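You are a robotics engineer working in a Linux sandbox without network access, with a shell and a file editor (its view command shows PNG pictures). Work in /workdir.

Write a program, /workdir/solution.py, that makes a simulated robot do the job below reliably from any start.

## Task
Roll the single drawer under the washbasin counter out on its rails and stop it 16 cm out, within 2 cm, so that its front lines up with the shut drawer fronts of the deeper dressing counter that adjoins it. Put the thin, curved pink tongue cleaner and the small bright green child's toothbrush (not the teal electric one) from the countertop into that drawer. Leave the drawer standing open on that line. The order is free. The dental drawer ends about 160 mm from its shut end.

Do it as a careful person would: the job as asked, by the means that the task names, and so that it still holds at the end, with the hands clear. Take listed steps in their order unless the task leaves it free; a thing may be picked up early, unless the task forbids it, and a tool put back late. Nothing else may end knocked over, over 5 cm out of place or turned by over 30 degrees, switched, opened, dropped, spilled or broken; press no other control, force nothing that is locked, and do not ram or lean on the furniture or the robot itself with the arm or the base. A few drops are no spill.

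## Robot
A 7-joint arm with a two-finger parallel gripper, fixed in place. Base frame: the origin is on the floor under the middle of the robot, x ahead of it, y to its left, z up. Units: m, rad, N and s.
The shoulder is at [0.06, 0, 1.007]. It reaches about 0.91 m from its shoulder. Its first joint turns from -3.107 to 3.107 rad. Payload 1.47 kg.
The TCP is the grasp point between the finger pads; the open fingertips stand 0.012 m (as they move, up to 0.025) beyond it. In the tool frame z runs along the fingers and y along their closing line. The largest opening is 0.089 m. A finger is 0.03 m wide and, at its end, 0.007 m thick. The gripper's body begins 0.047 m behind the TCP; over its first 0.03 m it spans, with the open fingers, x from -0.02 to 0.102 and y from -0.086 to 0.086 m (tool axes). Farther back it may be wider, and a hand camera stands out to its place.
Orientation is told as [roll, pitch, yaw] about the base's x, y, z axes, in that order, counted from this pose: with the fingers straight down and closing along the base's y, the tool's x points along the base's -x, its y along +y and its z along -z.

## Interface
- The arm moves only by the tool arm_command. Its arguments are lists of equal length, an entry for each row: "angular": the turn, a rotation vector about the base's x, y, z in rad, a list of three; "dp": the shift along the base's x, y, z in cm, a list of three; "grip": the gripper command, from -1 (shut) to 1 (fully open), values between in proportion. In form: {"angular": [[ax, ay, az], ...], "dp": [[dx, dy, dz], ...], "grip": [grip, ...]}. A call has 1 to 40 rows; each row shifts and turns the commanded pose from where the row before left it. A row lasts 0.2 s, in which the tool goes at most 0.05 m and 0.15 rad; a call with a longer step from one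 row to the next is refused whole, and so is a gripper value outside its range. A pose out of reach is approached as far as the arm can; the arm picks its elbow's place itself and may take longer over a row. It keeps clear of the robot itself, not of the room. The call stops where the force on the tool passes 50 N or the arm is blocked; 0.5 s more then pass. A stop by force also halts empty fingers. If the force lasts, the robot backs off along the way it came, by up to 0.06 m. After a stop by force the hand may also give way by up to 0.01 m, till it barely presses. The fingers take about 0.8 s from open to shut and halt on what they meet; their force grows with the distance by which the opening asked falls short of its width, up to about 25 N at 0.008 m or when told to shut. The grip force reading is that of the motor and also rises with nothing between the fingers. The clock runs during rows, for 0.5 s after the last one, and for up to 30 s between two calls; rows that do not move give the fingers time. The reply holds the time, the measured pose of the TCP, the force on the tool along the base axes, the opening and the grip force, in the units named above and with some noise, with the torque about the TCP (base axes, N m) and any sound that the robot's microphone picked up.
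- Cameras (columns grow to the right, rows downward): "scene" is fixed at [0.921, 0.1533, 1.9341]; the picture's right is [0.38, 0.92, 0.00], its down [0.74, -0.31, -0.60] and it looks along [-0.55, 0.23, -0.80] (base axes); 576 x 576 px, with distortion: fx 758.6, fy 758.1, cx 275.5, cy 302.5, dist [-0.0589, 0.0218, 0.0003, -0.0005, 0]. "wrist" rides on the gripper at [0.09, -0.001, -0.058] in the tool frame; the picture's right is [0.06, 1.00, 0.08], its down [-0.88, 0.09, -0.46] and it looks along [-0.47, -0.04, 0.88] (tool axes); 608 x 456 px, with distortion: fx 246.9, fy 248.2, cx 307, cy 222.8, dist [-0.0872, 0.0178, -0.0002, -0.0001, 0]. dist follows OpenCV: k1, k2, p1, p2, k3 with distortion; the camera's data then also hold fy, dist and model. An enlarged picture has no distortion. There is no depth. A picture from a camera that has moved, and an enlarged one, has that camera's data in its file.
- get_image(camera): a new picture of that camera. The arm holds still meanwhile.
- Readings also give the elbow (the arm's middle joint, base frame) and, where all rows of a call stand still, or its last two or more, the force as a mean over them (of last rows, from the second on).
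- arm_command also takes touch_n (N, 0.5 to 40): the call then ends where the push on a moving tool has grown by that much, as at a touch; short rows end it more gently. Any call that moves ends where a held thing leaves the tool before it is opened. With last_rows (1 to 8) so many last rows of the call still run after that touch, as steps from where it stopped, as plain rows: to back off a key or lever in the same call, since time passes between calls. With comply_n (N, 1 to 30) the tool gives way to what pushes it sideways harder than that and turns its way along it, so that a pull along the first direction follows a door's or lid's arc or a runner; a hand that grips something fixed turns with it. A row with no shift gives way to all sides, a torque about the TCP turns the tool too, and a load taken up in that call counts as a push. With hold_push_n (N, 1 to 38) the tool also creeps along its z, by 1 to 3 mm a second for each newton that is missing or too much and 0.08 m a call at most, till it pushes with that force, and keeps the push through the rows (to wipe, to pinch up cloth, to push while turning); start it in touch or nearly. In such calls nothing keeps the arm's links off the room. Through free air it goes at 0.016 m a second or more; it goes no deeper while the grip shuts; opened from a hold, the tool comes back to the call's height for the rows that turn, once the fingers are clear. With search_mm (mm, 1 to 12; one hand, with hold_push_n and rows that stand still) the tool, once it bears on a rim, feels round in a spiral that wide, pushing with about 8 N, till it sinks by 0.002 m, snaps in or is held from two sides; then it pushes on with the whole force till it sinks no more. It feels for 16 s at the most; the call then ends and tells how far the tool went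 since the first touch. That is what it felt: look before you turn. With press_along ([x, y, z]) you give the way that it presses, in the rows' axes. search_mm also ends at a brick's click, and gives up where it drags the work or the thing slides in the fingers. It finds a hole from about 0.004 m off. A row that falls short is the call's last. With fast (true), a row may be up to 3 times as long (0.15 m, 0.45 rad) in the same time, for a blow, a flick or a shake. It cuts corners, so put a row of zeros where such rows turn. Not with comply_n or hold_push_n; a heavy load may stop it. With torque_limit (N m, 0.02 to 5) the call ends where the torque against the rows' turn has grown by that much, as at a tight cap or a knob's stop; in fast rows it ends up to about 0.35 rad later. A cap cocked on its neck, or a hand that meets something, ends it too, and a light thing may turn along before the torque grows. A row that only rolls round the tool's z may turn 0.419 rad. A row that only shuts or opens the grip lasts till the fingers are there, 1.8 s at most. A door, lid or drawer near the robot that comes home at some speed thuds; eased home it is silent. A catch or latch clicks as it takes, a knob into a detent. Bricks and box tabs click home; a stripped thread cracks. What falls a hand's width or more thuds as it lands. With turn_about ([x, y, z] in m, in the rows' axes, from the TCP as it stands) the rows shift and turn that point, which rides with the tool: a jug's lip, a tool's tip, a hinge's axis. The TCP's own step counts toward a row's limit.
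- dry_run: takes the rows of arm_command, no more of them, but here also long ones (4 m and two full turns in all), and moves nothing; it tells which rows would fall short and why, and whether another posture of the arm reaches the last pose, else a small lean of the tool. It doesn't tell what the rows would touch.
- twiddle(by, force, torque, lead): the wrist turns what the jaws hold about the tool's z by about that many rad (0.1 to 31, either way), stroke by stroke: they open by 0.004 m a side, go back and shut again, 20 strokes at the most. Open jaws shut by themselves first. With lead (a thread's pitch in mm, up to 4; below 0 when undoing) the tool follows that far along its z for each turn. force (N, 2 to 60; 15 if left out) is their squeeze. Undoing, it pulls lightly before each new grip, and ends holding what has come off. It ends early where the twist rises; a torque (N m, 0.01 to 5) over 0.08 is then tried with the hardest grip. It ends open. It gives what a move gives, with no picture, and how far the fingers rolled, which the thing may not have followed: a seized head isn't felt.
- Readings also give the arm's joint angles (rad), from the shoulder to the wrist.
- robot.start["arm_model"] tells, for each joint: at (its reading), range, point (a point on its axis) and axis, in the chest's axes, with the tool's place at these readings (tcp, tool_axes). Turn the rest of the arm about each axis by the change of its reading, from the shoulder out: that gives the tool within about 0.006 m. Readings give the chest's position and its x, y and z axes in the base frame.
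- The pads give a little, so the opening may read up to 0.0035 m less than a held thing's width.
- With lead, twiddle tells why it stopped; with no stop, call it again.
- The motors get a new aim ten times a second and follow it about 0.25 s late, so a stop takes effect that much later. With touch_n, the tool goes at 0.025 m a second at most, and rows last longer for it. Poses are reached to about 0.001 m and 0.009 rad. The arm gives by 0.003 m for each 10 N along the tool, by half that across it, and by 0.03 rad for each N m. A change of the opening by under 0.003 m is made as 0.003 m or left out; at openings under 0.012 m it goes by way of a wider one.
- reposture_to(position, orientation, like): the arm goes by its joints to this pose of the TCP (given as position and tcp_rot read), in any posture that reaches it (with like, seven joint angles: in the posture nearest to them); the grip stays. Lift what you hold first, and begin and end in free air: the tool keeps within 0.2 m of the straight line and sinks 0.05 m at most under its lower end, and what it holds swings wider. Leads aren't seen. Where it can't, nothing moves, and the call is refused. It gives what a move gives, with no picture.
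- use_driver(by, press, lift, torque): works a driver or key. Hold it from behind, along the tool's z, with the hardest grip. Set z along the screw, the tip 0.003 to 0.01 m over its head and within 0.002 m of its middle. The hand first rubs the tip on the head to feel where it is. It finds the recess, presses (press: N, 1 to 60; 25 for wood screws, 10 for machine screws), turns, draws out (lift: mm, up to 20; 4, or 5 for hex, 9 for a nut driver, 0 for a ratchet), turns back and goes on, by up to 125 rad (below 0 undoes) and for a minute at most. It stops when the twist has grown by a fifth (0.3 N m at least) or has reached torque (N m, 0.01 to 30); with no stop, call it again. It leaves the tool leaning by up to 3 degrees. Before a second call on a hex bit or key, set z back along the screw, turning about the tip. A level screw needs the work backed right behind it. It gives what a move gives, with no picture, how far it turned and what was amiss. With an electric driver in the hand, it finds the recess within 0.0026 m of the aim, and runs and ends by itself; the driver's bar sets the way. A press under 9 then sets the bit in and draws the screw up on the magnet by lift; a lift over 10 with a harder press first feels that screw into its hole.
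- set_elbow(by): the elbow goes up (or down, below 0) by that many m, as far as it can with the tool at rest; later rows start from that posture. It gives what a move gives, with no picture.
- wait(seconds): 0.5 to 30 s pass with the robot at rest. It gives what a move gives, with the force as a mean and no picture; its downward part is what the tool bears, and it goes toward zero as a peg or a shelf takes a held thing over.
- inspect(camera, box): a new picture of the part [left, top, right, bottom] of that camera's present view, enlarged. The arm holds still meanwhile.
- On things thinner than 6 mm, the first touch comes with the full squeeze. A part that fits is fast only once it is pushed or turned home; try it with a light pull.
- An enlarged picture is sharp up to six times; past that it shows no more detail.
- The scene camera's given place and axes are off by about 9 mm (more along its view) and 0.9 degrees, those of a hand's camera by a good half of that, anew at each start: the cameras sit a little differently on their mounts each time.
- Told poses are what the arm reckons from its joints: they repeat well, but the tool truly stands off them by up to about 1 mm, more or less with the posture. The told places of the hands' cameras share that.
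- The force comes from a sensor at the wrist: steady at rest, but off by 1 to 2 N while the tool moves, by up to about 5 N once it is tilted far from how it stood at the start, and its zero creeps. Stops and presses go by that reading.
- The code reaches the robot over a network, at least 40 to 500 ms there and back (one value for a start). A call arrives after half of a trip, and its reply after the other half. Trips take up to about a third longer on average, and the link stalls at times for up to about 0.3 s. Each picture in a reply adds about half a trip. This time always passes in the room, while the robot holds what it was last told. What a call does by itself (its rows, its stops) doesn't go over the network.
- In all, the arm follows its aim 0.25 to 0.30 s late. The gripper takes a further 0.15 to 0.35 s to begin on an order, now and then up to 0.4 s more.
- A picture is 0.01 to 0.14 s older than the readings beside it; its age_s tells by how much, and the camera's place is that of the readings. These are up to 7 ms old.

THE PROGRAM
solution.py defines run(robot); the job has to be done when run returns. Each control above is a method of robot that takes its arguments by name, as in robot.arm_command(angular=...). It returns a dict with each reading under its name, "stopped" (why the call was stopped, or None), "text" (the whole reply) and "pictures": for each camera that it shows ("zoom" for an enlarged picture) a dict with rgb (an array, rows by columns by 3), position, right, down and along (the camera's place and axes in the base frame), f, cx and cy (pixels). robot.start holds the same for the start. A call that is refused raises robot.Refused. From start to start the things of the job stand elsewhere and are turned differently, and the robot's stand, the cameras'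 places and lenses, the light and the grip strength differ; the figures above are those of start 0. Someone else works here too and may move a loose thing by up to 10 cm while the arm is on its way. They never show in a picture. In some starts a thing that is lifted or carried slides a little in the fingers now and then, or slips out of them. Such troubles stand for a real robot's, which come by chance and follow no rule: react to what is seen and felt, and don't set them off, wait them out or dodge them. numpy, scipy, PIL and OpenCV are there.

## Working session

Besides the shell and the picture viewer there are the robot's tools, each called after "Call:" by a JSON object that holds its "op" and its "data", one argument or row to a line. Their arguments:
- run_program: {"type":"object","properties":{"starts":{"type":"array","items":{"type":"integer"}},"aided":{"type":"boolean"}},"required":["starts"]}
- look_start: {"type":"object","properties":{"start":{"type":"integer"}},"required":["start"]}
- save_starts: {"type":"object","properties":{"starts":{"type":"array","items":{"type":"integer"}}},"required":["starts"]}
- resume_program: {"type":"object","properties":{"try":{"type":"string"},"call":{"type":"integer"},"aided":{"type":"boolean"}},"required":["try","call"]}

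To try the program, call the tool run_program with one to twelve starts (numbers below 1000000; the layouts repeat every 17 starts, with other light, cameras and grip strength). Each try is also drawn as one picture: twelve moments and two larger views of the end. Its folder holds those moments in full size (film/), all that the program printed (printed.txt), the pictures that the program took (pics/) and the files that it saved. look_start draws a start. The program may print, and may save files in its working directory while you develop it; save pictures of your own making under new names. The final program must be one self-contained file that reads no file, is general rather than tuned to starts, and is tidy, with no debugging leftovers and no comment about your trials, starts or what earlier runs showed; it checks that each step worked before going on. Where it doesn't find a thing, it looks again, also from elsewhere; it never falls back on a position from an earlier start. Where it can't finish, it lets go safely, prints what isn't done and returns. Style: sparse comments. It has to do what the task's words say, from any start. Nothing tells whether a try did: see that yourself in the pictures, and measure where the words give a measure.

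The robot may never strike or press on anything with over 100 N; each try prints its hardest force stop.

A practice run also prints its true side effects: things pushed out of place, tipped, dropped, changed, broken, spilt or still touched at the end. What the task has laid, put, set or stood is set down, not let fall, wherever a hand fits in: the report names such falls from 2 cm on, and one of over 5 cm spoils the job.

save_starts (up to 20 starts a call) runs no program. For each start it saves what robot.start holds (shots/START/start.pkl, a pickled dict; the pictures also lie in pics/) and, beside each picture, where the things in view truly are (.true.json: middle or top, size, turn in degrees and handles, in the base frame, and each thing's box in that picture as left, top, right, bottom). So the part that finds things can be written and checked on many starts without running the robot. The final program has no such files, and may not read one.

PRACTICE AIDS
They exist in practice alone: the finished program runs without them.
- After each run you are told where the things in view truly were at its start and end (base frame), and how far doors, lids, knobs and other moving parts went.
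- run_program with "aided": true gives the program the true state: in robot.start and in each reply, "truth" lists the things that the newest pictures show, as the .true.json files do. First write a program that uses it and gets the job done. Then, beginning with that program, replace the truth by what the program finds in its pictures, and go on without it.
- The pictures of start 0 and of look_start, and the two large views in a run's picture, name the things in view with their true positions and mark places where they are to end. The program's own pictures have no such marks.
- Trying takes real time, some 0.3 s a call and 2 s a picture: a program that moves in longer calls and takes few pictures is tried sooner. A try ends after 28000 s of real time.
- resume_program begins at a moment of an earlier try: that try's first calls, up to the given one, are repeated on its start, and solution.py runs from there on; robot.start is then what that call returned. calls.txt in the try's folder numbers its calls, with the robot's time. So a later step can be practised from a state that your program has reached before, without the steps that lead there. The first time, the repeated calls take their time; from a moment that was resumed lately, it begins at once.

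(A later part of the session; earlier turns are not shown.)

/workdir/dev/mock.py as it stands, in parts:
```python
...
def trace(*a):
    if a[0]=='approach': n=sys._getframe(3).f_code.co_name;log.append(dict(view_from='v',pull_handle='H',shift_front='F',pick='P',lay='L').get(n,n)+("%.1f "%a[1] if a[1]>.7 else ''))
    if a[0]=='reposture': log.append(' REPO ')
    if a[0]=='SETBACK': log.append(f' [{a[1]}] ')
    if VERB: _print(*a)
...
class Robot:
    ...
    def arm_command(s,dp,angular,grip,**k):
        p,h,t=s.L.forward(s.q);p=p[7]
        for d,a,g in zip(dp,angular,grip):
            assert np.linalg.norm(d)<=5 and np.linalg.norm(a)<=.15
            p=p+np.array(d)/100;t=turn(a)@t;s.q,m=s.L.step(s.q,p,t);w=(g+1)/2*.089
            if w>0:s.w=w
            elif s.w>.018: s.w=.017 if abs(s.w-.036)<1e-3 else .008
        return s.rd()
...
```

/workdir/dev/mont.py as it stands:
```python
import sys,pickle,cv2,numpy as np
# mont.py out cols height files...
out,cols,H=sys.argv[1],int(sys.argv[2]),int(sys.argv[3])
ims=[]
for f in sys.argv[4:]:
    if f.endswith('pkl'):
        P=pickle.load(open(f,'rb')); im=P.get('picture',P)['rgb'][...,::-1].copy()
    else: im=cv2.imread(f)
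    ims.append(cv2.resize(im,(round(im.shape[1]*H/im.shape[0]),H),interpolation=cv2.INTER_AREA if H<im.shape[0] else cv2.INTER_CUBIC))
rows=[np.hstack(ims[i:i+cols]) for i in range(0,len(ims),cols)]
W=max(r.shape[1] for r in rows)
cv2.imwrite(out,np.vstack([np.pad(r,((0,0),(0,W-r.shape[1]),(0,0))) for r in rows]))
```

```bash
cd /workdir && cat > dev/picks.py <<'E'
import sys,re,pickle,numpy as np
from scipy.spatial.transform import Rotation
for d in sys.argv[1:]:
    L=open(d+'/trace.txt').read().split('\n')
    for i,l in enumerate(L):
        if l.startswith('aim'):
            seg=[]
            for m in L[i+1:]:
                seg.append(m)
                if m.startswith(('SETBACK','streak')): break
            mv=[re.match(r'move t=(\d+) \[([^\]]*)\].*F \[[^\]]*\] ([\d.]+) (.*)',m) for m in seg if m.startswith('move')]
            mv=[(int(m[1]),np.array(m[2].split(),float),float(m[3]),m[4]) for m in mv]
            k=next((k for k,m in enumerate(mv) if m[2]<mv[0][2]-.008),None)
            if k is None: print(d[5:],seg[-1][:60]);continue
            pic=int([m for m in seg if m.startswith('picture')][0].split()[1]);P=pickle.load(open(f'{d}/v{pic:02d}.pkl','rb'))
            R=Rotation.from_euler('xyz',P['reading']['tcp_rot']).as_matrix()@np.diag([-1,1,-1]);
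            print(d[5:],'pic',pic,'z',mv[k][1][2],'w',mv[k][2],'pitch/roll',np.degrees(np.arcsin(R[2,:2])).round(),('LOST dt=%d'%(mv[-1][0]-mv[k][0]),mv[-1][1].tolist()) if 'left the' in mv[-1][3] else seg[-1][:40])
E
python dev/picks.py runs/01[1235]_start*
```

```text
011_start0 pic 12 z 0.116 w 0.0099 pitch/roll [-55.   0.] streaks [array([-0.161, -0.061]), None]
011_start0 pic 22 z 0.025 w 0.0045 pitch/roll [0. 0.] streaks [array([-0.161, -0.061]), array(
011_start13 SETBACK the child's toothbrush is no longer where it was see
011_start13 SETBACK the child's toothbrush is no longer where it was see
011_start13 SETBACK the child's toothbrush is no longer where it was see
011_start13 SETBACK the child's toothbrush is no longer where it was see
011_start13 SETBACK the child's toothbrush is no longer where it was see
011_start13 SETBACK the child's toothbrush is no longer where it was see
011_start13 pic 43 z 0.028 w 0.0043 pitch/roll [12.  0.] streaks [None, array([0.031, 0.163])]
011_start5 pic 13 z 0.116 w 0.0105 pitch/roll [-55.  -0.] streaks [array([-0.161, -0.063]), None]
011_start5 pic 23 z 0.029 w 0.0043 pitch/roll [12. -0.] streaks [array([-0.163, -0.063]), array(
012_start11 pic 12 z 0.116 w 0.0101 pitch/roll [-55.   0.] streak green 0.113
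012_start11 pic 22 z 0.028 w 0.0043 pitch/roll [ 0. -0.] streak pink 0.099
012_start12 pic 12 z 0.119 w 0.0099 pitch/roll [-38.  -0.] streak green 0.108
012_start12 pic 22 z 0.025 w 0.0044 pitch/roll [0. 0.] streak pink 0.095
012_start3 pic 12 z 0.116 w 0.007 pitch/roll [-55.   0.] streak green 0.102
012_start3 pic 22 z 0.027 w 0.0044 pitch/roll [ 0. -0.] streak pink 0.143
012_start30 pic 13 z 0.118 w 0.0081 pitch/roll [-46.  -0.] streak green 0.111
012_start30 pic 23 z 0.025 w 0.0045 pitch/roll [-0.  0.] ('LOST dt=1', [-0.169, 0.17, 0.051])
012_start30 pic 29 z 0.025 w 0.0045 pitch/roll [-0.  0.] streak pink 0.064
012_start33 pic 13 z 0.119 w 0.0072 pitch/roll [-38.   0.] streak green 0.111
012_start33 pic 23 z 0.029 w 0.0044 pitch/roll [12. -0.] streak pink 0.134
013_start19 pic 12 z 0.117 w 0.0099 pitch/roll [-55.   0.] streak green 0.119
013_start19 pic 22 z 0.027 w 0.0043 pitch/roll [0. 0.] streak pink 0.105
013_start21 pic 12 z 0.116 w 0.0086 pitch/roll [-55.   0.] streak green 0.104
013_start21 pic 22 z 0.027 w 0.0043 pitch/roll [0. 0.] streak pink 0.14
013_start23 pic 12 z 0.116 w 0.0072 pitch/roll [-55.   0.] streak green 0.105
013_start23 pic 22 z 0.026 w 0.0043 pitch/roll [0. 0.] streak pink 0.13
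013_start24 pic 12 z 0.118 w 0.0103 pitch/roll [-46.   0.] streak green 0.112
013_start24 pic 22 z 0.03 w 0.0 pitch/roll [-0. 16.] SETBACK the fingers missed the tongue cl
013_start24 pic 28 z 0.03 w 0.0 pitch/roll [-0. 16.] SETBACK the fingers missed the tongue cl
013_start24 pic 34 z 0.03 w 0.0 pitch/roll [-0. 16.] SETBACK the fingers missed the tongue cl
013_start24 pic 40 z 0.03 w 0.0 pitch/roll [ 0. 16.] SETBACK the fingers missed the tongue cl
013_start24 pic 46 z 0.03 w 0.0 pitch/roll [ 0. 16.] SETBACK the fingers missed the tongue cl
013_start24 pic 52 z 0.03 w 0.0 pitch/roll [ 0. 16.] SETBACK the fingers missed the tongue cl
013_start24 pic 58 z 0.03 w 0.0 pitch/roll [ 0. 16.] SETBACK the fingers missed the tongue cl
013_start25 pic 12 z 0.117 w 0.0073 pitch/roll [-55.  -0.] streak green 0.106
013_start25 pic 22 z 0.027 w 0.0045 pitch/roll [12.  0.] streak pink 0.151
013_start26 pic 12 z 0.116 w 0.0104 pitch/roll [-55.   0.] streak green 0.111
013_start26 pic 22 z 0.025 w 0.0044 pitch/roll [-0.  0.] streak pink 0.101
013_start27 pic 12 z 0.116 w 0.0093 pitch/roll [-55.   0.] streak green 0.113
013_start27 pic 22 z 0.026 w 0.0045 pitch/roll [ 0. -0.] ('LOST dt=4', [-0.115, 0.124, 0.053])
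013_start27 pic 29 z 0.026 w 0.0045 pitch/roll [0. 0.] streak pink 0.096
015_start18 pic 13 z 0.116 w 0.01 pitch/roll [-55.  -0.] streak green 0.107
015_start18 pic 23 z 0.025 w 0.0044 pitch/roll [-0.  0.] ('LOST dt=1', [-0.169, 0.175, 0.05])
015_start18 pic 29 z 0.025 w 0.0044 pitch/roll [-0. -0.] streak pink 0.047
015_start20 pic 12 z 0.116 w 0.0072 pitch/roll [-55.  -0.] streak green 0.1
015_start20 pic 22 z 0.025 w 0.0043 pitch/roll [ 0. -0.] ('LOST dt=4', [-0.15, 0.133, 0.052])
015_start20 pic 29 z 0.025 w 0.0043 pitch/roll [0. 0.] streak pink 0.139
015_start22 pic 13 z 0.116 w 0.0104 pitch/roll [-55.   0.] streak green 0.116
015_start22 pic 23 z 0.024 w 0.0045 pitch/roll [0. 0.] ('LOST dt=2', [-0.169, 0.175, 0.049])
015_start22 pic 29 z 0.024 w 0.0045 pitch/roll [ 0. -0.] streak pink 0.122
015_start24 pic 12 z 0.118 w 0.0103 pitch/roll [-46.  -0.] streak green 0.112
015_start24 pic 22 z 0.03 w 0.0046 pitch/roll [-25.   0.] ('LOST dt=5', [-0.162, 0.149, 0.056])
015_start24 pic 29 z 0.03 w 0.0046 pitch/roll [-38.   0.] SETBACK the tongue cleaner had to be put
015_start24 pic 38 z 0.03 w 0.0046 pitch/roll [-38.  -0.] SETBACK the tongue cleaner had to be put
015_start24 pic 47 z 0.029 w 0.0046 pitch/roll [-38.  -0.] SETBACK the tongue cleaner had to be put
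015_start24 pic 56 z 0.03 w 0.0046 pitch/roll [-38.  -0.] SETBACK the tongue cleaner had to be put
015_start24 pic 65 z 0.031 w 0.0046 pitch/roll [-25.  -4.] streak pink 0.114
015_start28 pic 12 z 0.116 w 0.01 pitch/roll [-55.   0.] streak green 0.107
015_start28 pic 22 z 0.027 w 0.0044 pitch/roll [-0.  4.] ('LOST dt=14', [-0.086, -0.075, -0.067])
015_start29 pic 12 z 0.119 w 0.0101 pitch/roll [-38.   0.] streak green 0.114
015_start29 pic 22 z 0.026 w 0.0044 pitch/roll [-0.  0.] streak pink 0.095
015_start31 pic 12 z 0.117 w 0.0082 pitch/roll [-55.  -0.] streak green 0.11
015_start31 pic 22 z 0.027 w 0.0043 pitch/roll [-0.  4.] streak pink 0.092
015_start32 pic 12 z 0.116 w 0.0072 pitch/roll [-55.   0.] streak green 0.1
015_start32 pic 22 z 0.026 w 0.0044 pitch/roll [0. 0.] ('LOST dt=2', [-0.169, 0.177, 0.051])
015_start32 pic 28 z 0.026 w 0.0044 pitch/roll [-0.  0.] ('LOST dt=6', [-0.131, 0.053, 0.056])
015_start32 pic 35 z 0.026 w 0.0044 pitch/roll [-0.  0.] streak pink 0.163
015_start34 pic 12 z 0.117 w 0.0069 pitch/roll [-55.   0.] streak green 0.093
015_start34 pic 22 z 0.026 w 0.0043 pitch/roll [ 0. -0.] streak pink 0.123
015_start35 pic 12 z 0.118 w 0.01 pitch/roll [-46.   0.] streak green 0.114
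015_start35 pic 22 z 0.025 w 0.0043 pitch/roll [ 0. -0.] streak pink 0.133
```

```bash
cd /workdir && cat > dev/crop.py <<'E'
import sys,pickle,cv2,numpy as np
# crop.py out cols x0 y0 x1 y1 scale run:pic...
out,cols=sys.argv[1],int(sys.argv[2]);x0,y0,x1,y1=map(int,sys.argv[3:7]);s=float(sys.argv[7]);ims=[]
for a in sys.argv[8:]:
    r,ks=a.split(':')
    for k in ks.split(','):
        P=pickle.load(open(f'/workdir/runs/{r}/v{int(k):02d}.pkl','rb'));im=cv2.resize(P['picture']['rgb'][y0:y1,x0:x1,::-1],None,fx=s,fy=s,interpolation=cv2.INTER_CUBIC)
        cv2.putText(im,f"{r[9:]}:{k} t={P['reading']['time']:.0f}",(3,14),0,.5,(255,0,0),1);ims.append(im)
ims+=[ims[0]*0]*(-len(ims)%cols)
cv2.imwrite(out,np.vstack([np.hstack(ims[i:i+cols]) for i in range(0,len(ims),cols)]))
E
python dev/crop.py my/a.png 6 200 110 380 456 1.25 015_start28:23,24 015_start29:23,24 015_start31:23,24 015_start34:23,24 015_start35:23,24 015_start32:36,37; awk '/^aim/{n++} n==2' runs/015_start28/trace.txt | head -18 | cut -c1-200
```

```text
aim 0.7489 0.7489 -0.001 0.0
move t=182 [-0.172  0.176  0.038] off 0.6 q [ 0.35  0.84  0.51  1.3  -0.5   1.1  -0.04] F [-0.  0.  0.] 0.022  
move t=185 [-0.172  0.176  0.026] off 12.1 q [ 0.35  0.86  0.5   1.31 -0.5   1.08 -0.04] F [ 0. -0.  0.] 0.022 stopped in row 11: the force on the tool changed by as much as was asked; the commanded p
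move t=186 [-0.172  0.176  0.027] off 0.3 q [ 0.35  0.86  0.5   1.31 -0.5   1.08 -0.04] F [-0.  0.  0.] 0.022  
picture 22
move t=188 [-0.172  0.176  0.027] off 1.3 q [ 0.34  0.85  0.5   1.33 -0.5   1.06 -0.04] F [-0.  0.  0.] 0.0044  
move t=190 [-0.172  0.176  0.052] off 0.9 q [ 0.34  0.82  0.51  1.31 -0.48  1.11 -0.05] F [ 0.  0. -0.] 0.0044  
picture 23
dry 12 every row is in reach
approach 0.4036 16 4
move t=196 [-0.085 -0.074  0.06 ] off 2.4 q [-0.5   0.01  0.95  2.4  -0.01  0.74 -1.79] F [ 0. -0.  0.] 0.0044  
picture 24
move t=202 [-0.086 -0.075 -0.067] off 20.0 q [-0.26  0.45  0.64  2.4  -0.63  0.45 -1.34] F [0. 0. 0.] 0.0 stopped in row 27: the held thing left the tool; the commanded pose is now the measured one 
SETBACK the move ended early (stopped in row 27: the held thing left the tool; the commanded pose is now the measured one)
picture 25
move t=204 [-0.086 -0.075 -0.067] off 0.1 q [-0.26  0.45  0.64  2.4  -0.63  0.45 -1.34] F [0. 0. 0.] 0.016  
dry 1 every row is in reach
move t=207 [-0.086 -0.075 -0.022] off 0.4 q [-0.39  0.31  0.8   2.43 -0.44  0.54 -1.48] F [-0.  0.  0.] 0.016  
```

View /workdir/my/a.png

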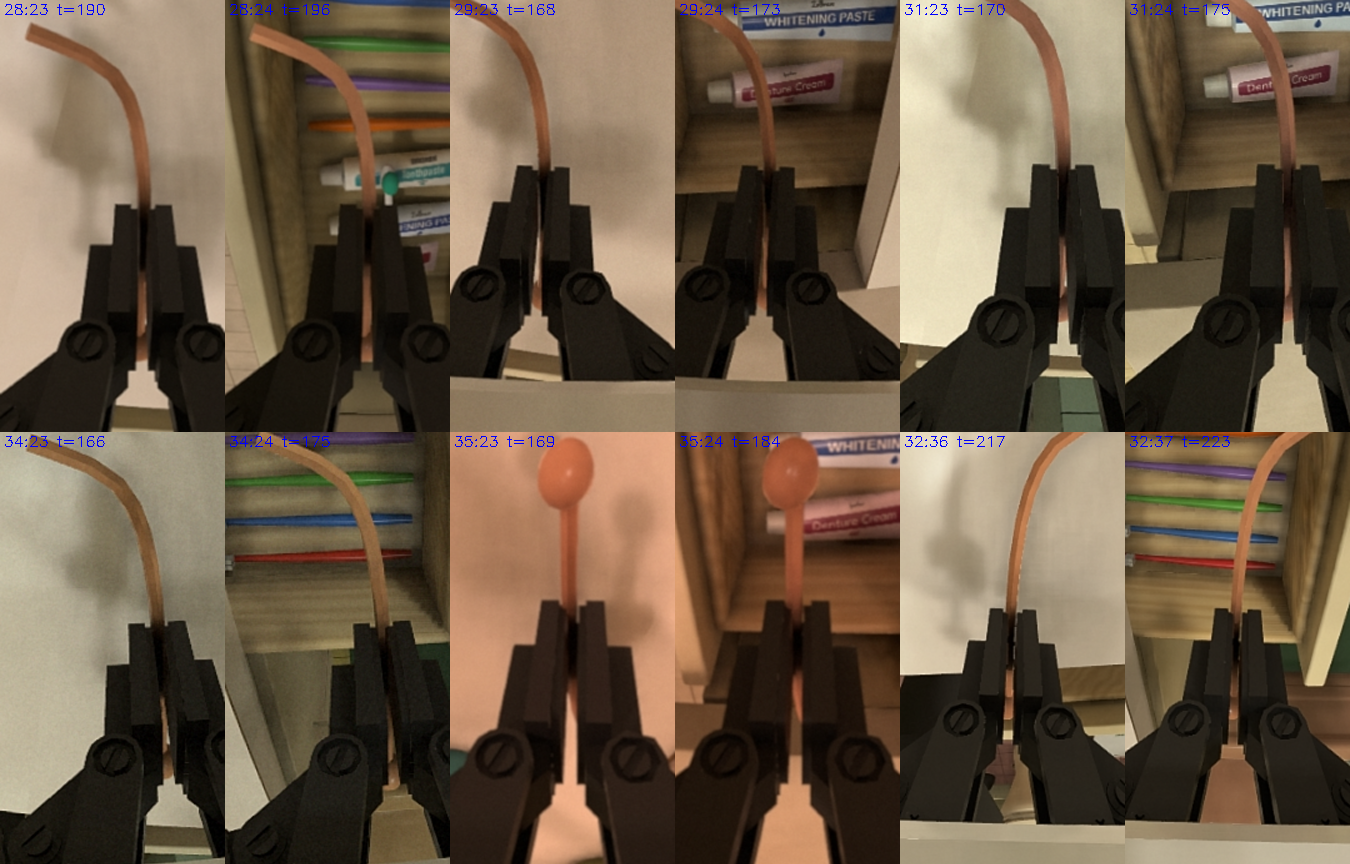

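```bash
cd /workdir && cat > dev/slides.py <<'E'
from common import *
from scipy.spatial.transform import Rotation
for d in sys.argv[1:]:
    out={'child toothbrush':[],'tongue cleaner':[]};last={}
    for f in sorted(glob.glob(d+'/v*.pkl')):
        P=pickle.load(open(f,'rb'));r=P['reading'];R=Rotation.from_euler('xyz',r['tcp_rot']).as_matrix()@np.diag([-1,1,-1])
        for k in out:
            if k in P['truth']:
                c=np.array(P['truth'][k]['centre']);p=(c-r['position'])@R
                if np.linalg.norm(p)<.07 and .002<r['grip_width']<.0135: out[k].append(f"t{r['time']:.0f}:{p[0]*1e3:.0f},{p[2]*1e3:.0f}")
    print(d[5:],' '.join(out['child toothbrush']),'|',' '.join(out['tongue cleaner'][:6]))
E
python dev/slides.py runs/01[235]_start*
```

```text
012_start1  | 
012_start11 t82:21,24 t90:21,24 t104:22,22 | t143:-7,20 t158:-8,20 t171:-8,19
012_start12 t88:28,51 t110:26,54 t124:39,37 | t165:4,19 t170:4,19 t183:4,16
012_start3 t92:21,27 t110:21,28 t121:21,28 | t161:7,19 t168:8,19 t183:8,20
012_start30 t139:19,30 t148:19,30 t164:20,30 | t244:8,19 t250:8,19 t263:8,18
012_start33 t117:15,34 t142:15,34 t154:14,34 | t193:7,24 t198:6,26 t213:7,23
013_start18  | 
013_start19 t86:22,26 t92:21,28 t106:21,29 | t148:5,21 t155:7,21 t167:7,20
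013_start21 t94:19,28 t106:23,27 t119:22,27 | t160:9,18 t167:9,18 t182:10,18
013_start23 t90:23,26 t102:22,27 t114:22,27 | t155:4,18 t163:5,18 t178:5,17
013_start24 t110:19,31 t128:19,31 t143:19,31 | 
013_start25 t98:24,28 t105:24,29 t119:23,28 | t157:4,23 t164:5,22 t177:5,23
013_start26 t88:24,26 t105:23,26 t118:23,26 | t161:5,18 t166:4,17 t179:4,17
013_start27 t89:22,27 t106:22,27 t120:22,27 | t159:4,20 t197:5,19 t202:5,19 t215:5,19
015_start18 t126:22,28 t143:24,27 t157:24,27 | t241:-6,20 t256:-6,21 t269:-5,21
015_start20 t91:22,28 t107:20,29 t118:20,29 | t155:7,22 t192:5,22 t202:5,21 t216:5,21
015_start22 t136:23,29 t152:23,29 t166:22,28 | t242:6,18 t248:6,19 t260:6,18
015_start24 t112:19,30 t131:19,30 t146:20,30 | t244:-7,37 t248:-8,36 t248:-8,36 t257:-7,36 t305:-17,44 t305:-17,44
015_start28 t117:23,28 t131:23,27 t145:24,26 | t190:3,20 t196:3,21
015_start29 t90:15,33 t112:16,34 t127:17,33 | t168:6,20 t173:5,20 t186:5,19
015_start31 t92:22,27 t110:22,28 t124:23,27 | t170:2,20 t175:3,20 t189:2,19
015_start32 t82:21,28 t96:23,28 t107:22,29 | t179:2,19 t217:20,20 t223:20,20 t238:20,20
015_start34 t94:26,22 t110:26,26 t122:26,26 | t166:5,19 t175:5,19 t190:6,18
015_start35 t89:20,30 t107:19,30 t123:21,28 | t169:-5,20 t184:-5,20 t196:-5,20
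```

```bash
cd /workdir && python dev/crop.py my/a.png 6 180 0 400 400 1.0 013_start21:13,14 015_start34:13,14 015_start18:14,15 015_start20:13,14 015_start32:13,14 012_start12:13,14; python - <<'E'
import pickle
P=pickle.load(open('/workdir/runs/015_start28/v22.pkl','rb'));print(P['truth']['tongue cleaner']);print(P['reading']['text'][:900])
E
```

```text
{'name': 'tongue cleaner', 'centre': [0.572, 0.413, 0.797], 'size': [0.014, 0.068, 0.12], 'yaw': 161.0, 'tilt': 96, 'foot_top_z': [0.778, 0.816]}
time: 186.3
position: [0.5787, 0.4049, 0.8186]
tcp_rot: [0.07, -0.004, -2.161]
ft_force: [0.0, 0.1, 0.1]
ft_torque: [-0.01, 0.0, 0.0]
grip_width: 0.022
gripper_force: 0.1
joint angles: [0.349, 0.857, 0.501, 1.311, -0.503, 1.077, -0.04]
elbow: [0.288, 0.1102, 1.164]
joints allow a turn about the tool's z of: [3.665, -3.142]
chest position: [0.0001, -0.0001, 1.0069]
chest axes: [[1.0, 0.0, 0.0], [0.0, 1.0, 0.0], [0.0, 0.0, 1.0]]
```

View /workdir/my/a.png

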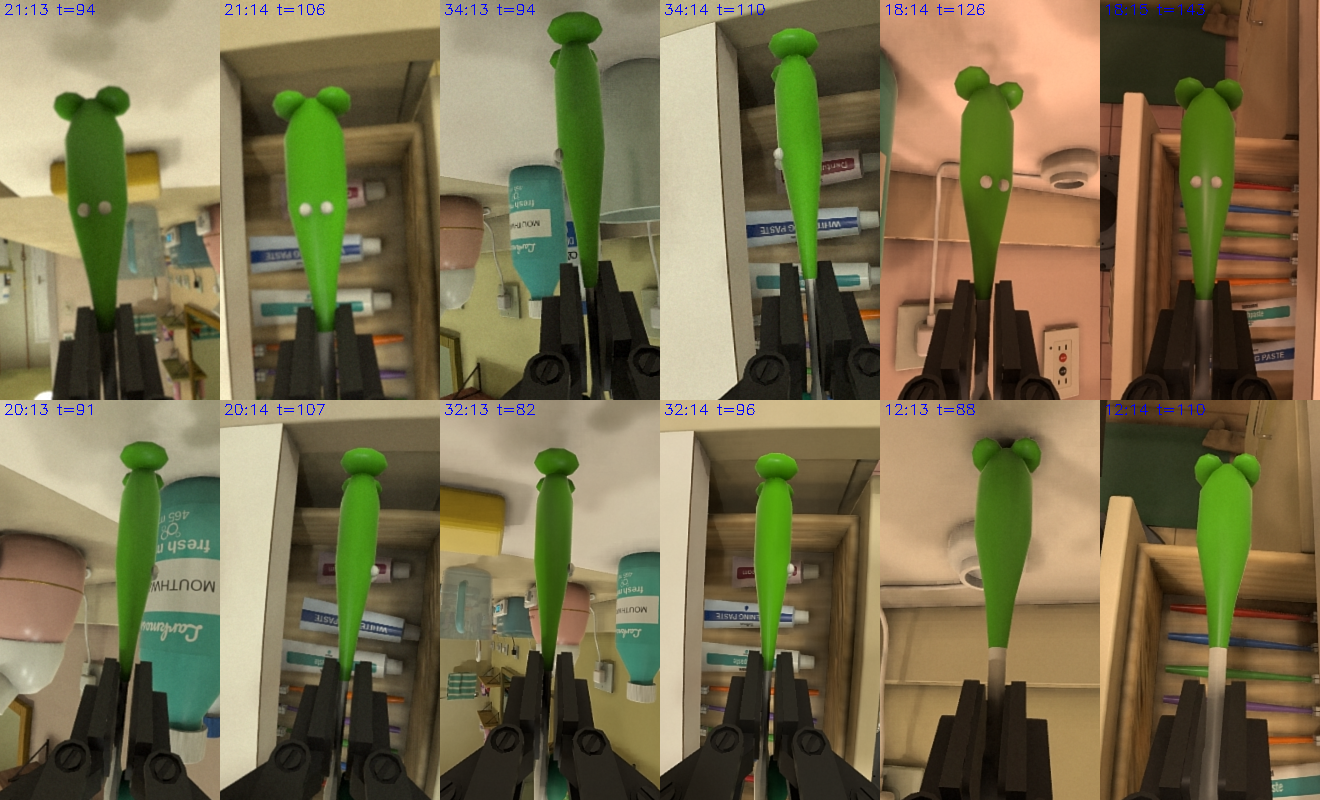

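```bash
cd /workdir && for r in 18:23 22:23 32:22; do python - <<E
import pickle
r,k='$r'.split(':');P=pickle.load(open(f'runs/015_start{r}/v{k}.pkl','rb'));t=P['reading']['time']
print(r,t,[l.strip() for l in open(f'runs/015_start{r}/calls.txt') if l[0].isdigit() and abs(float(l.split()[1])-t)<1.2])
E
done; cat > solution.py <<'E'
import numpy as np,pickle
def run(robot):
    f=open('trace.txt','a');n=[0]
    def go(d,k,g):
        r=robot.arm_command(dp=[list(d)]*k,angular=[[0,0,0]]*k,grip=[g]*k)
        p=robot.get_image(camera='wrist');n[0]+=1
        pickle.dump(dict(picture=p['pictures']['wrist'],reading={k:v for k,v in r.items() if k!='pictures'}),open('v%02d.pkl'%n[0],'wb'))
        t=[x for x in p.get('truth',[]) if x['name']=='tongue cleaner']
        print(r['time'],r['position'],r['ft_force'],r['grip_width'],(r['stopped'] or '')[:50],t and np.round(np.array(t[0]['centre'])-r['position'],4),file=f);return r
    g=2*.022/.089-1
    go((0,0,-.1),2,g);go((0,0,0),2,-1);go((0,0,.62),4,-1)
    go((1,0,0),4,-1);go((-1,0,0),4,-1)
E
```

```text
18 195.0 ['96 194.1 s arm_command', '97 195.0 s arm_command', '98 195.1 s get_image']
22 203.4 ['102 202.6 s arm_command', '103 203.4 s arm_command', '104 203.5 s get_image']
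32 142.3 ['77 141.5 s arm_command', '78 142.3 s arm_command', '79 142.5 s get_image']
```

Call:
{"op": "resume_program", "data": {
  "try": "015_start32",
  "call": 79,
  "aided": true
}}

```text
start 32: the program ran to its end; ended at 151 s after 10 calls; force stops 0; side effects: none; picture: runs/016_start32/film.png
truly, at the start (base frame, m): dental drawer middle [0.459, 0.647, 0.654], slid to 0.0 (shut 0.0, open 0.374); tongue cleaner middle [0.275, 0.645, 0.799], turned -153.0 degrees; child toothbrush middle [0.457, 0.618, 0.876], turned -172.0 degrees
truly, at the end (base frame, m): dental drawer middle [0.441, 0.471, 0.654], slid to 0.1761 (shut 0.0, open 0.374); tongue cleaner middle [0.277, 0.644, 0.798], turned -125.0 degrees; child toothbrush middle [0.506, 0.433, 0.647], turned -65.0 degrees; rinsing cup middle [0.392, 0.715, 0.844], turned 47.0 degrees; electric toothbrush middle [0.328, 0.78, 0.866], turned -6.0 degrees; toothbrush head middle [0.328, 0.78, 0.978], turned -6.0 degrees; toothbrush charger middle [0.409, 0.882, 0.807], turned -6.0 degrees; toothbrush middle [0.281, 0.44, 0.633], turned -8.0 degrees; sponge middle [0.565, 0.554, 0.809]; toothbrush middle [0.314, 0.436, 0.633], turned -8.0 degrees; toothbrush middle [0.348, 0.433, 0.633], turned -8.0 degrees; hand soap pump bottle middle [0.196, 0.939, 0.876], turned -16.0 degrees; toothbrush middle [0.38, 0.429, 0.633], turned -8.0 degrees; toothbrush middle [0.414, 0.426, 0.633], turned -4.0 degrees; green hand soap pump middle [0.192, 0.927, 0.983], slid to -0.0 (shut 0.0, open 0.013); toothpaste tube middle [0.459, 0.421, 0.639], turned -4.0 degrees
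truly, parts that move: dental drawer slides from 0 (shut) to 374 (open) mm: 0 at the start, 0 to 176.1 on the way, 176.1 at the end; green hand soap pump slides from 0 (shut) to 13 (open) mm: -0 at the start, -0 to -0 on the way, -0 at the end; outlet test button slides from 0 (shut) to 2 (open) mm: -0 at the start, -0 to -0 on the way, -0 at the end; narrow cupboard door turns from 0 (shut) to 105 (open) degrees: 0 at the start, 0 to 0 on the way, 0 at the end; facial steamer switch turns from -11 (shut) to 11 (open) degrees: -11 at the start, -11 to -11 on the way, -11 at the end; cotton drawer slides from 0 (shut) to 425 (open) mm: 0 at the start, 0 to 0 on the way, 0 at the end; basin cold tap turns from 0 (shut) to 120 (open) degrees: 0 at the start, 0 to 0 on the way, 0 at the end; pop-up stopper slides from 0 (shut) to 8 (open) mm: 0 at the start, 0 to 0 on the way, 0 at the end
```

Call:
{"op": "resume_program", "data": {
  "try": "015_start18",
  "call": 98,
  "aided": true
}}

```text
start 18: the program ran to its end; ended at 204 s after 10 calls; force stops 0; side effects: the hand isn't clear of tongue cleaner; picture: runs/017_start18/film.png
truly, at the start (base frame, m): dental drawer middle [0.596, 0.361, 0.658], slid to 0.0 (shut 0.0, open 0.374); tongue cleaner middle [0.452, 0.476, 0.803], turned 168.0 degrees; child toothbrush middle [0.72, 0.409, 0.88], turned -53.0 degrees
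truly, at the end (base frame, m): dental drawer middle [0.472, 0.239, 0.658], slid to 0.1739 (shut 0.0, open 0.374); tongue cleaner middle [0.455, 0.475, 0.802], turned -162.0 degrees; child toothbrush middle [0.352, 0.242, 0.645], turned -135.0 degrees; electric toothbrush middle [0.578, 0.547, 0.87], turned -45.0 degrees; teal toothbrush button middle [0.568, 0.538, 0.913], slid to -0.0 (shut 0.0, open 0.002); rinsing cup middle [0.617, 0.394, 0.842], turned -77.0 degrees; toothbrush head middle [0.578, 0.547, 0.981], turned -45.0 degrees; toothbrush charger middle [0.706, 0.575, 0.811], turned -45.0 degrees; toothbrush middle [0.352, 0.291, 0.637], turned -48.0 degrees; sponge middle [0.619, 0.222, 0.813]; toothbrush middle [0.375, 0.267, 0.637], turned -47.0 degrees; toothbrush middle [0.398, 0.244, 0.637], turned -48.0 degrees; toothbrush middle [0.422, 0.22, 0.637], turned -43.0 degrees; toothpaste tube middle [0.455, 0.187, 0.642], turned -42.0 degrees; mouthwash bottle middle [0.81, 0.383, 0.89], turned -45.0 degrees; mouthwash cap middle [0.81, 0.383, 0.975], turned -45.0 degrees
truly, parts that move: dental drawer slides from 0 (shut) to 374 (open) mm: 0 at the start, 0 to 173.9 on the way, 173.9 at the end; teal toothbrush button slides from 0 (shut) to 2 (open) mm: -0 at the start, -0 to -0 on the way, -0 at the end; facial steamer switch turns from -11 (shut) to 11 (open) degrees: -11 at the start, -11 to -11 on the way, -11 at the end; narrow cupboard door turns from 0 (shut) to 105 (open) degrees: 0 at the start, 0 to 0 on the way, 0 at the end; cotton drawer slides from 0 (shut) to 425 (open) mm: 0 at the start, 0 to 0 on the way, 0 at the end
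```

```bash
cd /workdir && cat runs/016*/trace.txt runs/017*/trace.txt
```

```text
143.6 [0.2878, 0.6457, 0.818] [-0.3, -0.9, 2.2] 0.0224  [-0.0128 -0.0007 -0.019 ]
145.5 [0.2877, 0.6457, 0.8175] [-1.2, -0.9, 1.8] 0.0044  [-0.0107 -0.0007 -0.0165]
147.1 [0.2875, 0.6455, 0.8429] [-0.5, -0.3, 0.0] 0.0 stopped in row 4: the held thing left the tool; th [-0.0105 -0.0015 -0.0449]
148.8 [0.3268, 0.6459, 0.8431] [-0.2, -0.2, 0.3] 0.0  [-0.0498 -0.0019 -0.0451]
150.4 [0.2878, 0.6456, 0.8435] [-0.2, -0.3, 0.8] 0.0  [-0.0108 -0.0016 -0.0455]
196.3 [0.4594, 0.4655, 0.8214] [-0.5, -0.5, 2.3] 0.0216  [-0.0074  0.0105 -0.0184]
198.2 [0.4594, 0.4655, 0.8209] [-0.5, -0.4, 1.9] 0.0044  [-0.0074  0.0105 -0.0179]
200.2 [0.4596, 0.4652, 0.8451] [-0.1, -0.1, -0.1] 0.0 stopped in row 4: the held thing left the tool; th [-0.0046  0.0098 -0.0431]
202.1 [0.4999, 0.4652, 0.845] [-0.1, -0.3, 0.1] 0.0  [-0.0449  0.0098 -0.043 ]
203.8 [0.4603, 0.465, 0.8458] [0.0, -0.3, -0.1] 0.0  [-0.0053  0.01   -0.0438]
```

```bash
cd /workdir && python dev/mont.py my/a.png 3 340 runs/015_start24/v29.pkl runs/015_start24/v30.pkl runs/015_start24/v22.pkl runs/015_start35/v22.pkl runs/015_start32/v23.pkl runs/015_start32/v29.pkl
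```

```text
(no output)
```

View /workdir/my/a.png

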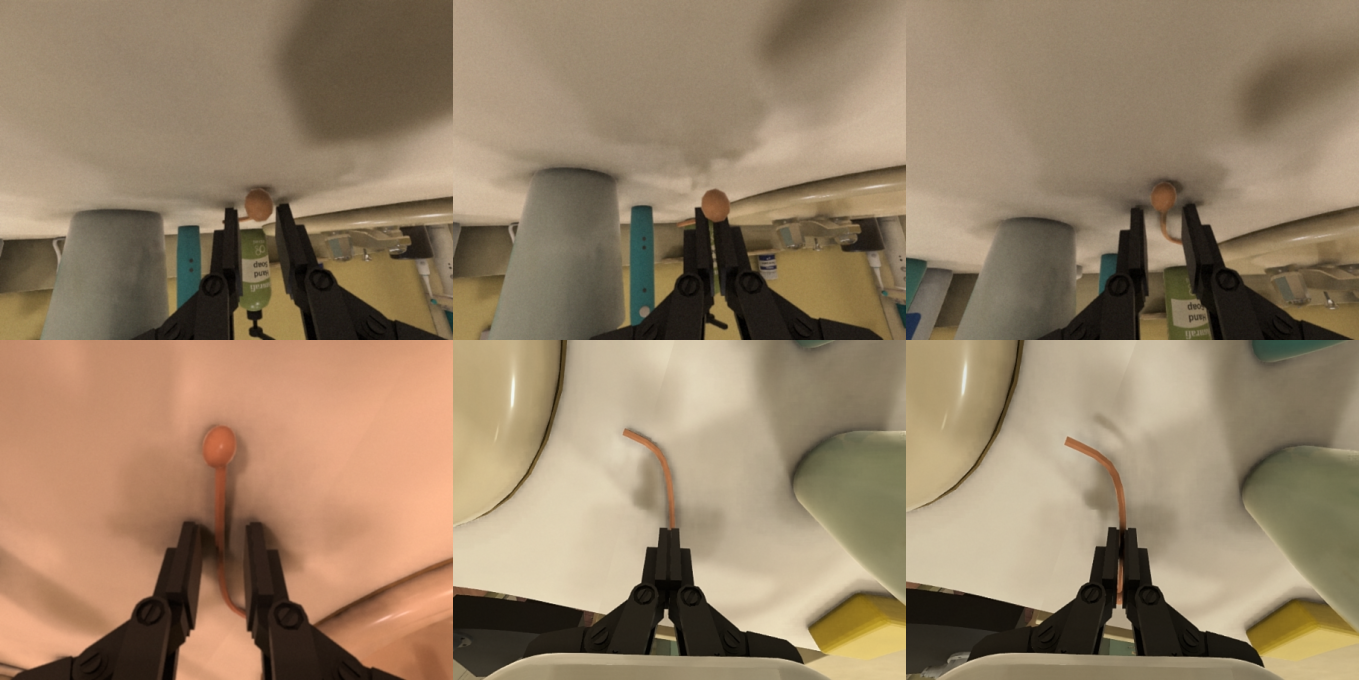

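```bash
cd /workdir && cat > solution.py <<'E'
import numpy as np,pickle
from scipy.spatial.transform import Rotation
def run(robot):
    f=open('trace.txt','a');n=[0]
    def go(d,k,g):
        r=robot.arm_command(dp=[list(map(float,d))]*k,angular=[[0,0,0]]*k,grip=[g]*k)
        p=robot.get_image(camera='wrist');n[0]+=1
        pickle.dump(dict(picture=p['pictures']['wrist'],reading={k:v for k,v in r.items() if k!='pictures'}),open('v%02d.pkl'%n[0],'wb'))
        t=[x for x in p.get('truth',[]) if x['name']=='tongue cleaner']
        print(r['time'],r['position'],r['ft_force'],r['grip_width'],(r['stopped'] or '')[:50],t and np.round(np.array(t[0]['centre'])-r['position'],4),file=f);return r
    g=2*.022/.089-1
    x=Rotation.from_euler('xyz',robot.start['tcp_rot']).as_matrix()[:,0]*[1,1,0];x*=-np.sign(x[1])
    go(x*.8,3,g)
    go((0,0,-.1),2,g);go((0,0,0),2,-1);go((0,0,.62),4,-1)
    go(x,4,-1);go(-x,4,-1)
E
```

```text
(no output)
```

Call:
{"op": "resume_program", "data": {
  "try": "015_start32",
  "call": 78,
  "aided": true
}}

```text
start 32: the program ran to its end; ended at 153 s after 12 calls; force stops 0; side effects: the hand isn't clear of tongue cleaner; picture: runs/018_start32/film.png
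truly, at the start (base frame, m): dental drawer middle [0.459, 0.647, 0.654], slid to 0.0 (shut 0.0, open 0.374); tongue cleaner middle [0.275, 0.645, 0.799], turned -153.0 degrees; child toothbrush middle [0.457, 0.618, 0.876], turned -172.0 degrees
truly, at the end (base frame, m): dental drawer middle [0.441, 0.471, 0.654], slid to 0.1761 (shut 0.0, open 0.374); tongue cleaner middle [0.276, 0.644, 0.798], turned -124.0 degrees; child toothbrush middle [0.506, 0.433, 0.647], turned -65.0 degrees; rinsing cup middle [0.392, 0.715, 0.844], turned 47.0 degrees; electric toothbrush middle [0.328, 0.78, 0.866], turned -6.0 degrees; toothbrush head middle [0.328, 0.78, 0.978], turned -6.0 degrees; toothbrush middle [0.281, 0.44, 0.633], turned -8.0 degrees; toothbrush middle [0.314, 0.436, 0.633], turned -8.0 degrees; sponge middle [0.565, 0.554, 0.809]; toothbrush middle [0.348, 0.433, 0.633], turned -8.0 degrees; toothbrush charger middle [0.409, 0.882, 0.807], turned -6.0 degrees; toothbrush middle [0.38, 0.429, 0.633], turned -8.0 degrees; toothbrush middle [0.414, 0.426, 0.633], turned -4.0 degrees; hand soap pump bottle middle [0.196, 0.939, 0.876], turned -16.0 degrees; toothpaste tube middle [0.459, 0.421, 0.639], turned -4.0 degrees; green hand soap pump middle [0.192, 0.927, 0.983], slid to -0.0 (shut 0.0, open 0.013)
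truly, parts that move: dental drawer slides from 0 (shut) to 374 (open) mm: 0 at the start, 0 to 176.1 on the way, 176.1 at the end; green hand soap pump slides from 0 (shut) to 13 (open) mm: -0 at the start, -0 to -0 on the way, -0 at the end; outlet test button slides from 0 (shut) to 2 (open) mm: -0 at the start, -0 to -0 on the way, -0 at the end; narrow cupboard door turns from 0 (shut) to 105 (open) degrees: 0 at the start, 0 to 0 on the way, 0 at the end; facial steamer switch turns from -11 (shut) to 11 (open) degrees: -11 at the start, -11 to -11 on the way, -11 at the end; cotton drawer slides from 0 (shut) to 425 (open) mm: 0 at the start, 0 to 0 on the way, 0 at the end; basin cold tap turns from 0 (shut) to 120 (open) degrees: 0 at the start, 0 to 0 on the way, 0 at the end; pop-up stopper slides from 0 (shut) to 8 (open) mm: 0 at the start, 0 to 0 on the way, 0 at the end
```

Call:
{"op": "resume_program", "data": {
  "try": "015_start18",
  "call": 97,
  "aided": true
}}

```text
start 18: the program ran to its end; ended at 205 s after 12 calls; force stops 0; side effects: the hand isn't clear of tongue cleaner; picture: runs/019_start18/film.png
truly, at the start (base frame, m): dental drawer middle [0.596, 0.361, 0.658], slid to 0.0 (shut 0.0, open 0.374); tongue cleaner middle [0.452, 0.476, 0.803], turned 168.0 degrees; child toothbrush middle [0.72, 0.409, 0.88], turned -53.0 degrees
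truly, at the end (base frame, m): dental drawer middle [0.472, 0.239, 0.658], slid to 0.1739 (shut 0.0, open 0.374); tongue cleaner middle [0.455, 0.473, 0.802], turned -157.0 degrees; child toothbrush middle [0.352, 0.242, 0.645], turned -135.0 degrees; teal toothbrush button middle [0.568, 0.538, 0.913], slid to -0.0 (shut 0.0, open 0.002); electric toothbrush middle [0.578, 0.547, 0.87], turned -45.0 degrees; rinsing cup middle [0.617, 0.394, 0.842], turned -77.0 degrees; toothbrush head middle [0.578, 0.547, 0.981], turned -45.0 degrees; toothbrush middle [0.352, 0.291, 0.637], turned -48.0 degrees; sponge middle [0.619, 0.222, 0.813]; toothbrush middle [0.375, 0.267, 0.637], turned -47.0 degrees; toothbrush charger middle [0.706, 0.575, 0.811], turned -45.0 degrees; toothbrush middle [0.398, 0.244, 0.637], turned -48.0 degrees; toothbrush middle [0.422, 0.22, 0.637], turned -43.0 degrees; toothpaste tube middle [0.455, 0.187, 0.642], turned -42.0 degrees; mouthwash bottle middle [0.81, 0.383, 0.89], turned -45.0 degrees; whitening paste tube middle [0.499, 0.147, 0.641], turned -45.0 degrees
truly, parts that move: dental drawer slides from 0 (shut) to 374 (open) mm: 0 at the start, 0 to 173.9 on the way, 173.9 at the end; teal toothbrush button slides from 0 (shut) to 2 (open) mm: -0 at the start, -0 to -0 on the way, -0 at the end; facial steamer switch turns from -11 (shut) to 11 (open) degrees: -11 at the start, -11 to -11 on the way, -11 at the end; narrow cupboard door turns from 0 (shut) to 105 (open) degrees: 0 at the start, 0 to 0 on the way, 0 at the end; cotton drawer slides from 0 (shut) to 425 (open) mm: 0 at the start, 0 to 0 on the way, 0 at the end
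```

```bash
cd /workdir && cat runs/018*/trace.txt runs/019*/trace.txt;  python dev/crop.py my/a.png 5 170 0 420 456 1.0 018_start32:2,3,4,5,6 019_start18:2,3,4,5,6
```

```text
143.6 [0.293, 0.6222, 0.8188] [0.5, 0.0, 0.1] 0.0224  [-0.018   0.0228 -0.0198]
144.8 [0.2927, 0.6221, 0.8181] [-0.4, -0.8, 2.3] 0.0224  [-0.0177  0.0229 -0.0191]
147.1 [0.2926, 0.6222, 0.8176] [-0.4, -0.2, 2.0] 0.0044  [-0.0146  0.0228 -0.0156]
148.8 [0.2926, 0.6219, 0.8418] [-0.2, -0.3, -0.1] 0.0 stopped in row 4: the held thing left the tool; th [-0.0166  0.0221 -0.0438]
150.6 [0.3009, 0.5823, 0.8416] [-0.4, -0.4, 0.7] 0.0  [-0.0249  0.0617 -0.0436]
152.3 [0.2929, 0.6213, 0.841] [0.0, -0.6, 0.6] 0.0  [-0.0169  0.0227 -0.043 ]
196.3 [0.4487, 0.4438, 0.8227] [-0.3, -0.2, 0.2] 0.0216  [ 0.0033  0.0322 -0.0197]
197.6 [0.4489, 0.444, 0.8215] [-0.7, -0.2, 2.4] 0.0216  [ 0.0031  0.032  -0.0185]
199.5 [0.4487, 0.4434, 0.8209] [0.3, 0.2, 1.7] 0.0044  [ 0.0043  0.0316 -0.0169]
201.5 [0.4485, 0.4439, 0.8455] [-0.3, -0.2, 0.0] 0.0 stopped in row 4: the held thing left the tool; th [ 0.0065  0.0291 -0.0435]
203.2 [0.4299, 0.4087, 0.8456] [-0.1, -0.2, 0.2] 0.0  [ 0.0251  0.0643 -0.0436]
204.9 [0.4485, 0.4441, 0.8449] [-0.1, -0.2, 0.1] 0.0  [ 0.0065  0.0289 -0.0429]
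```

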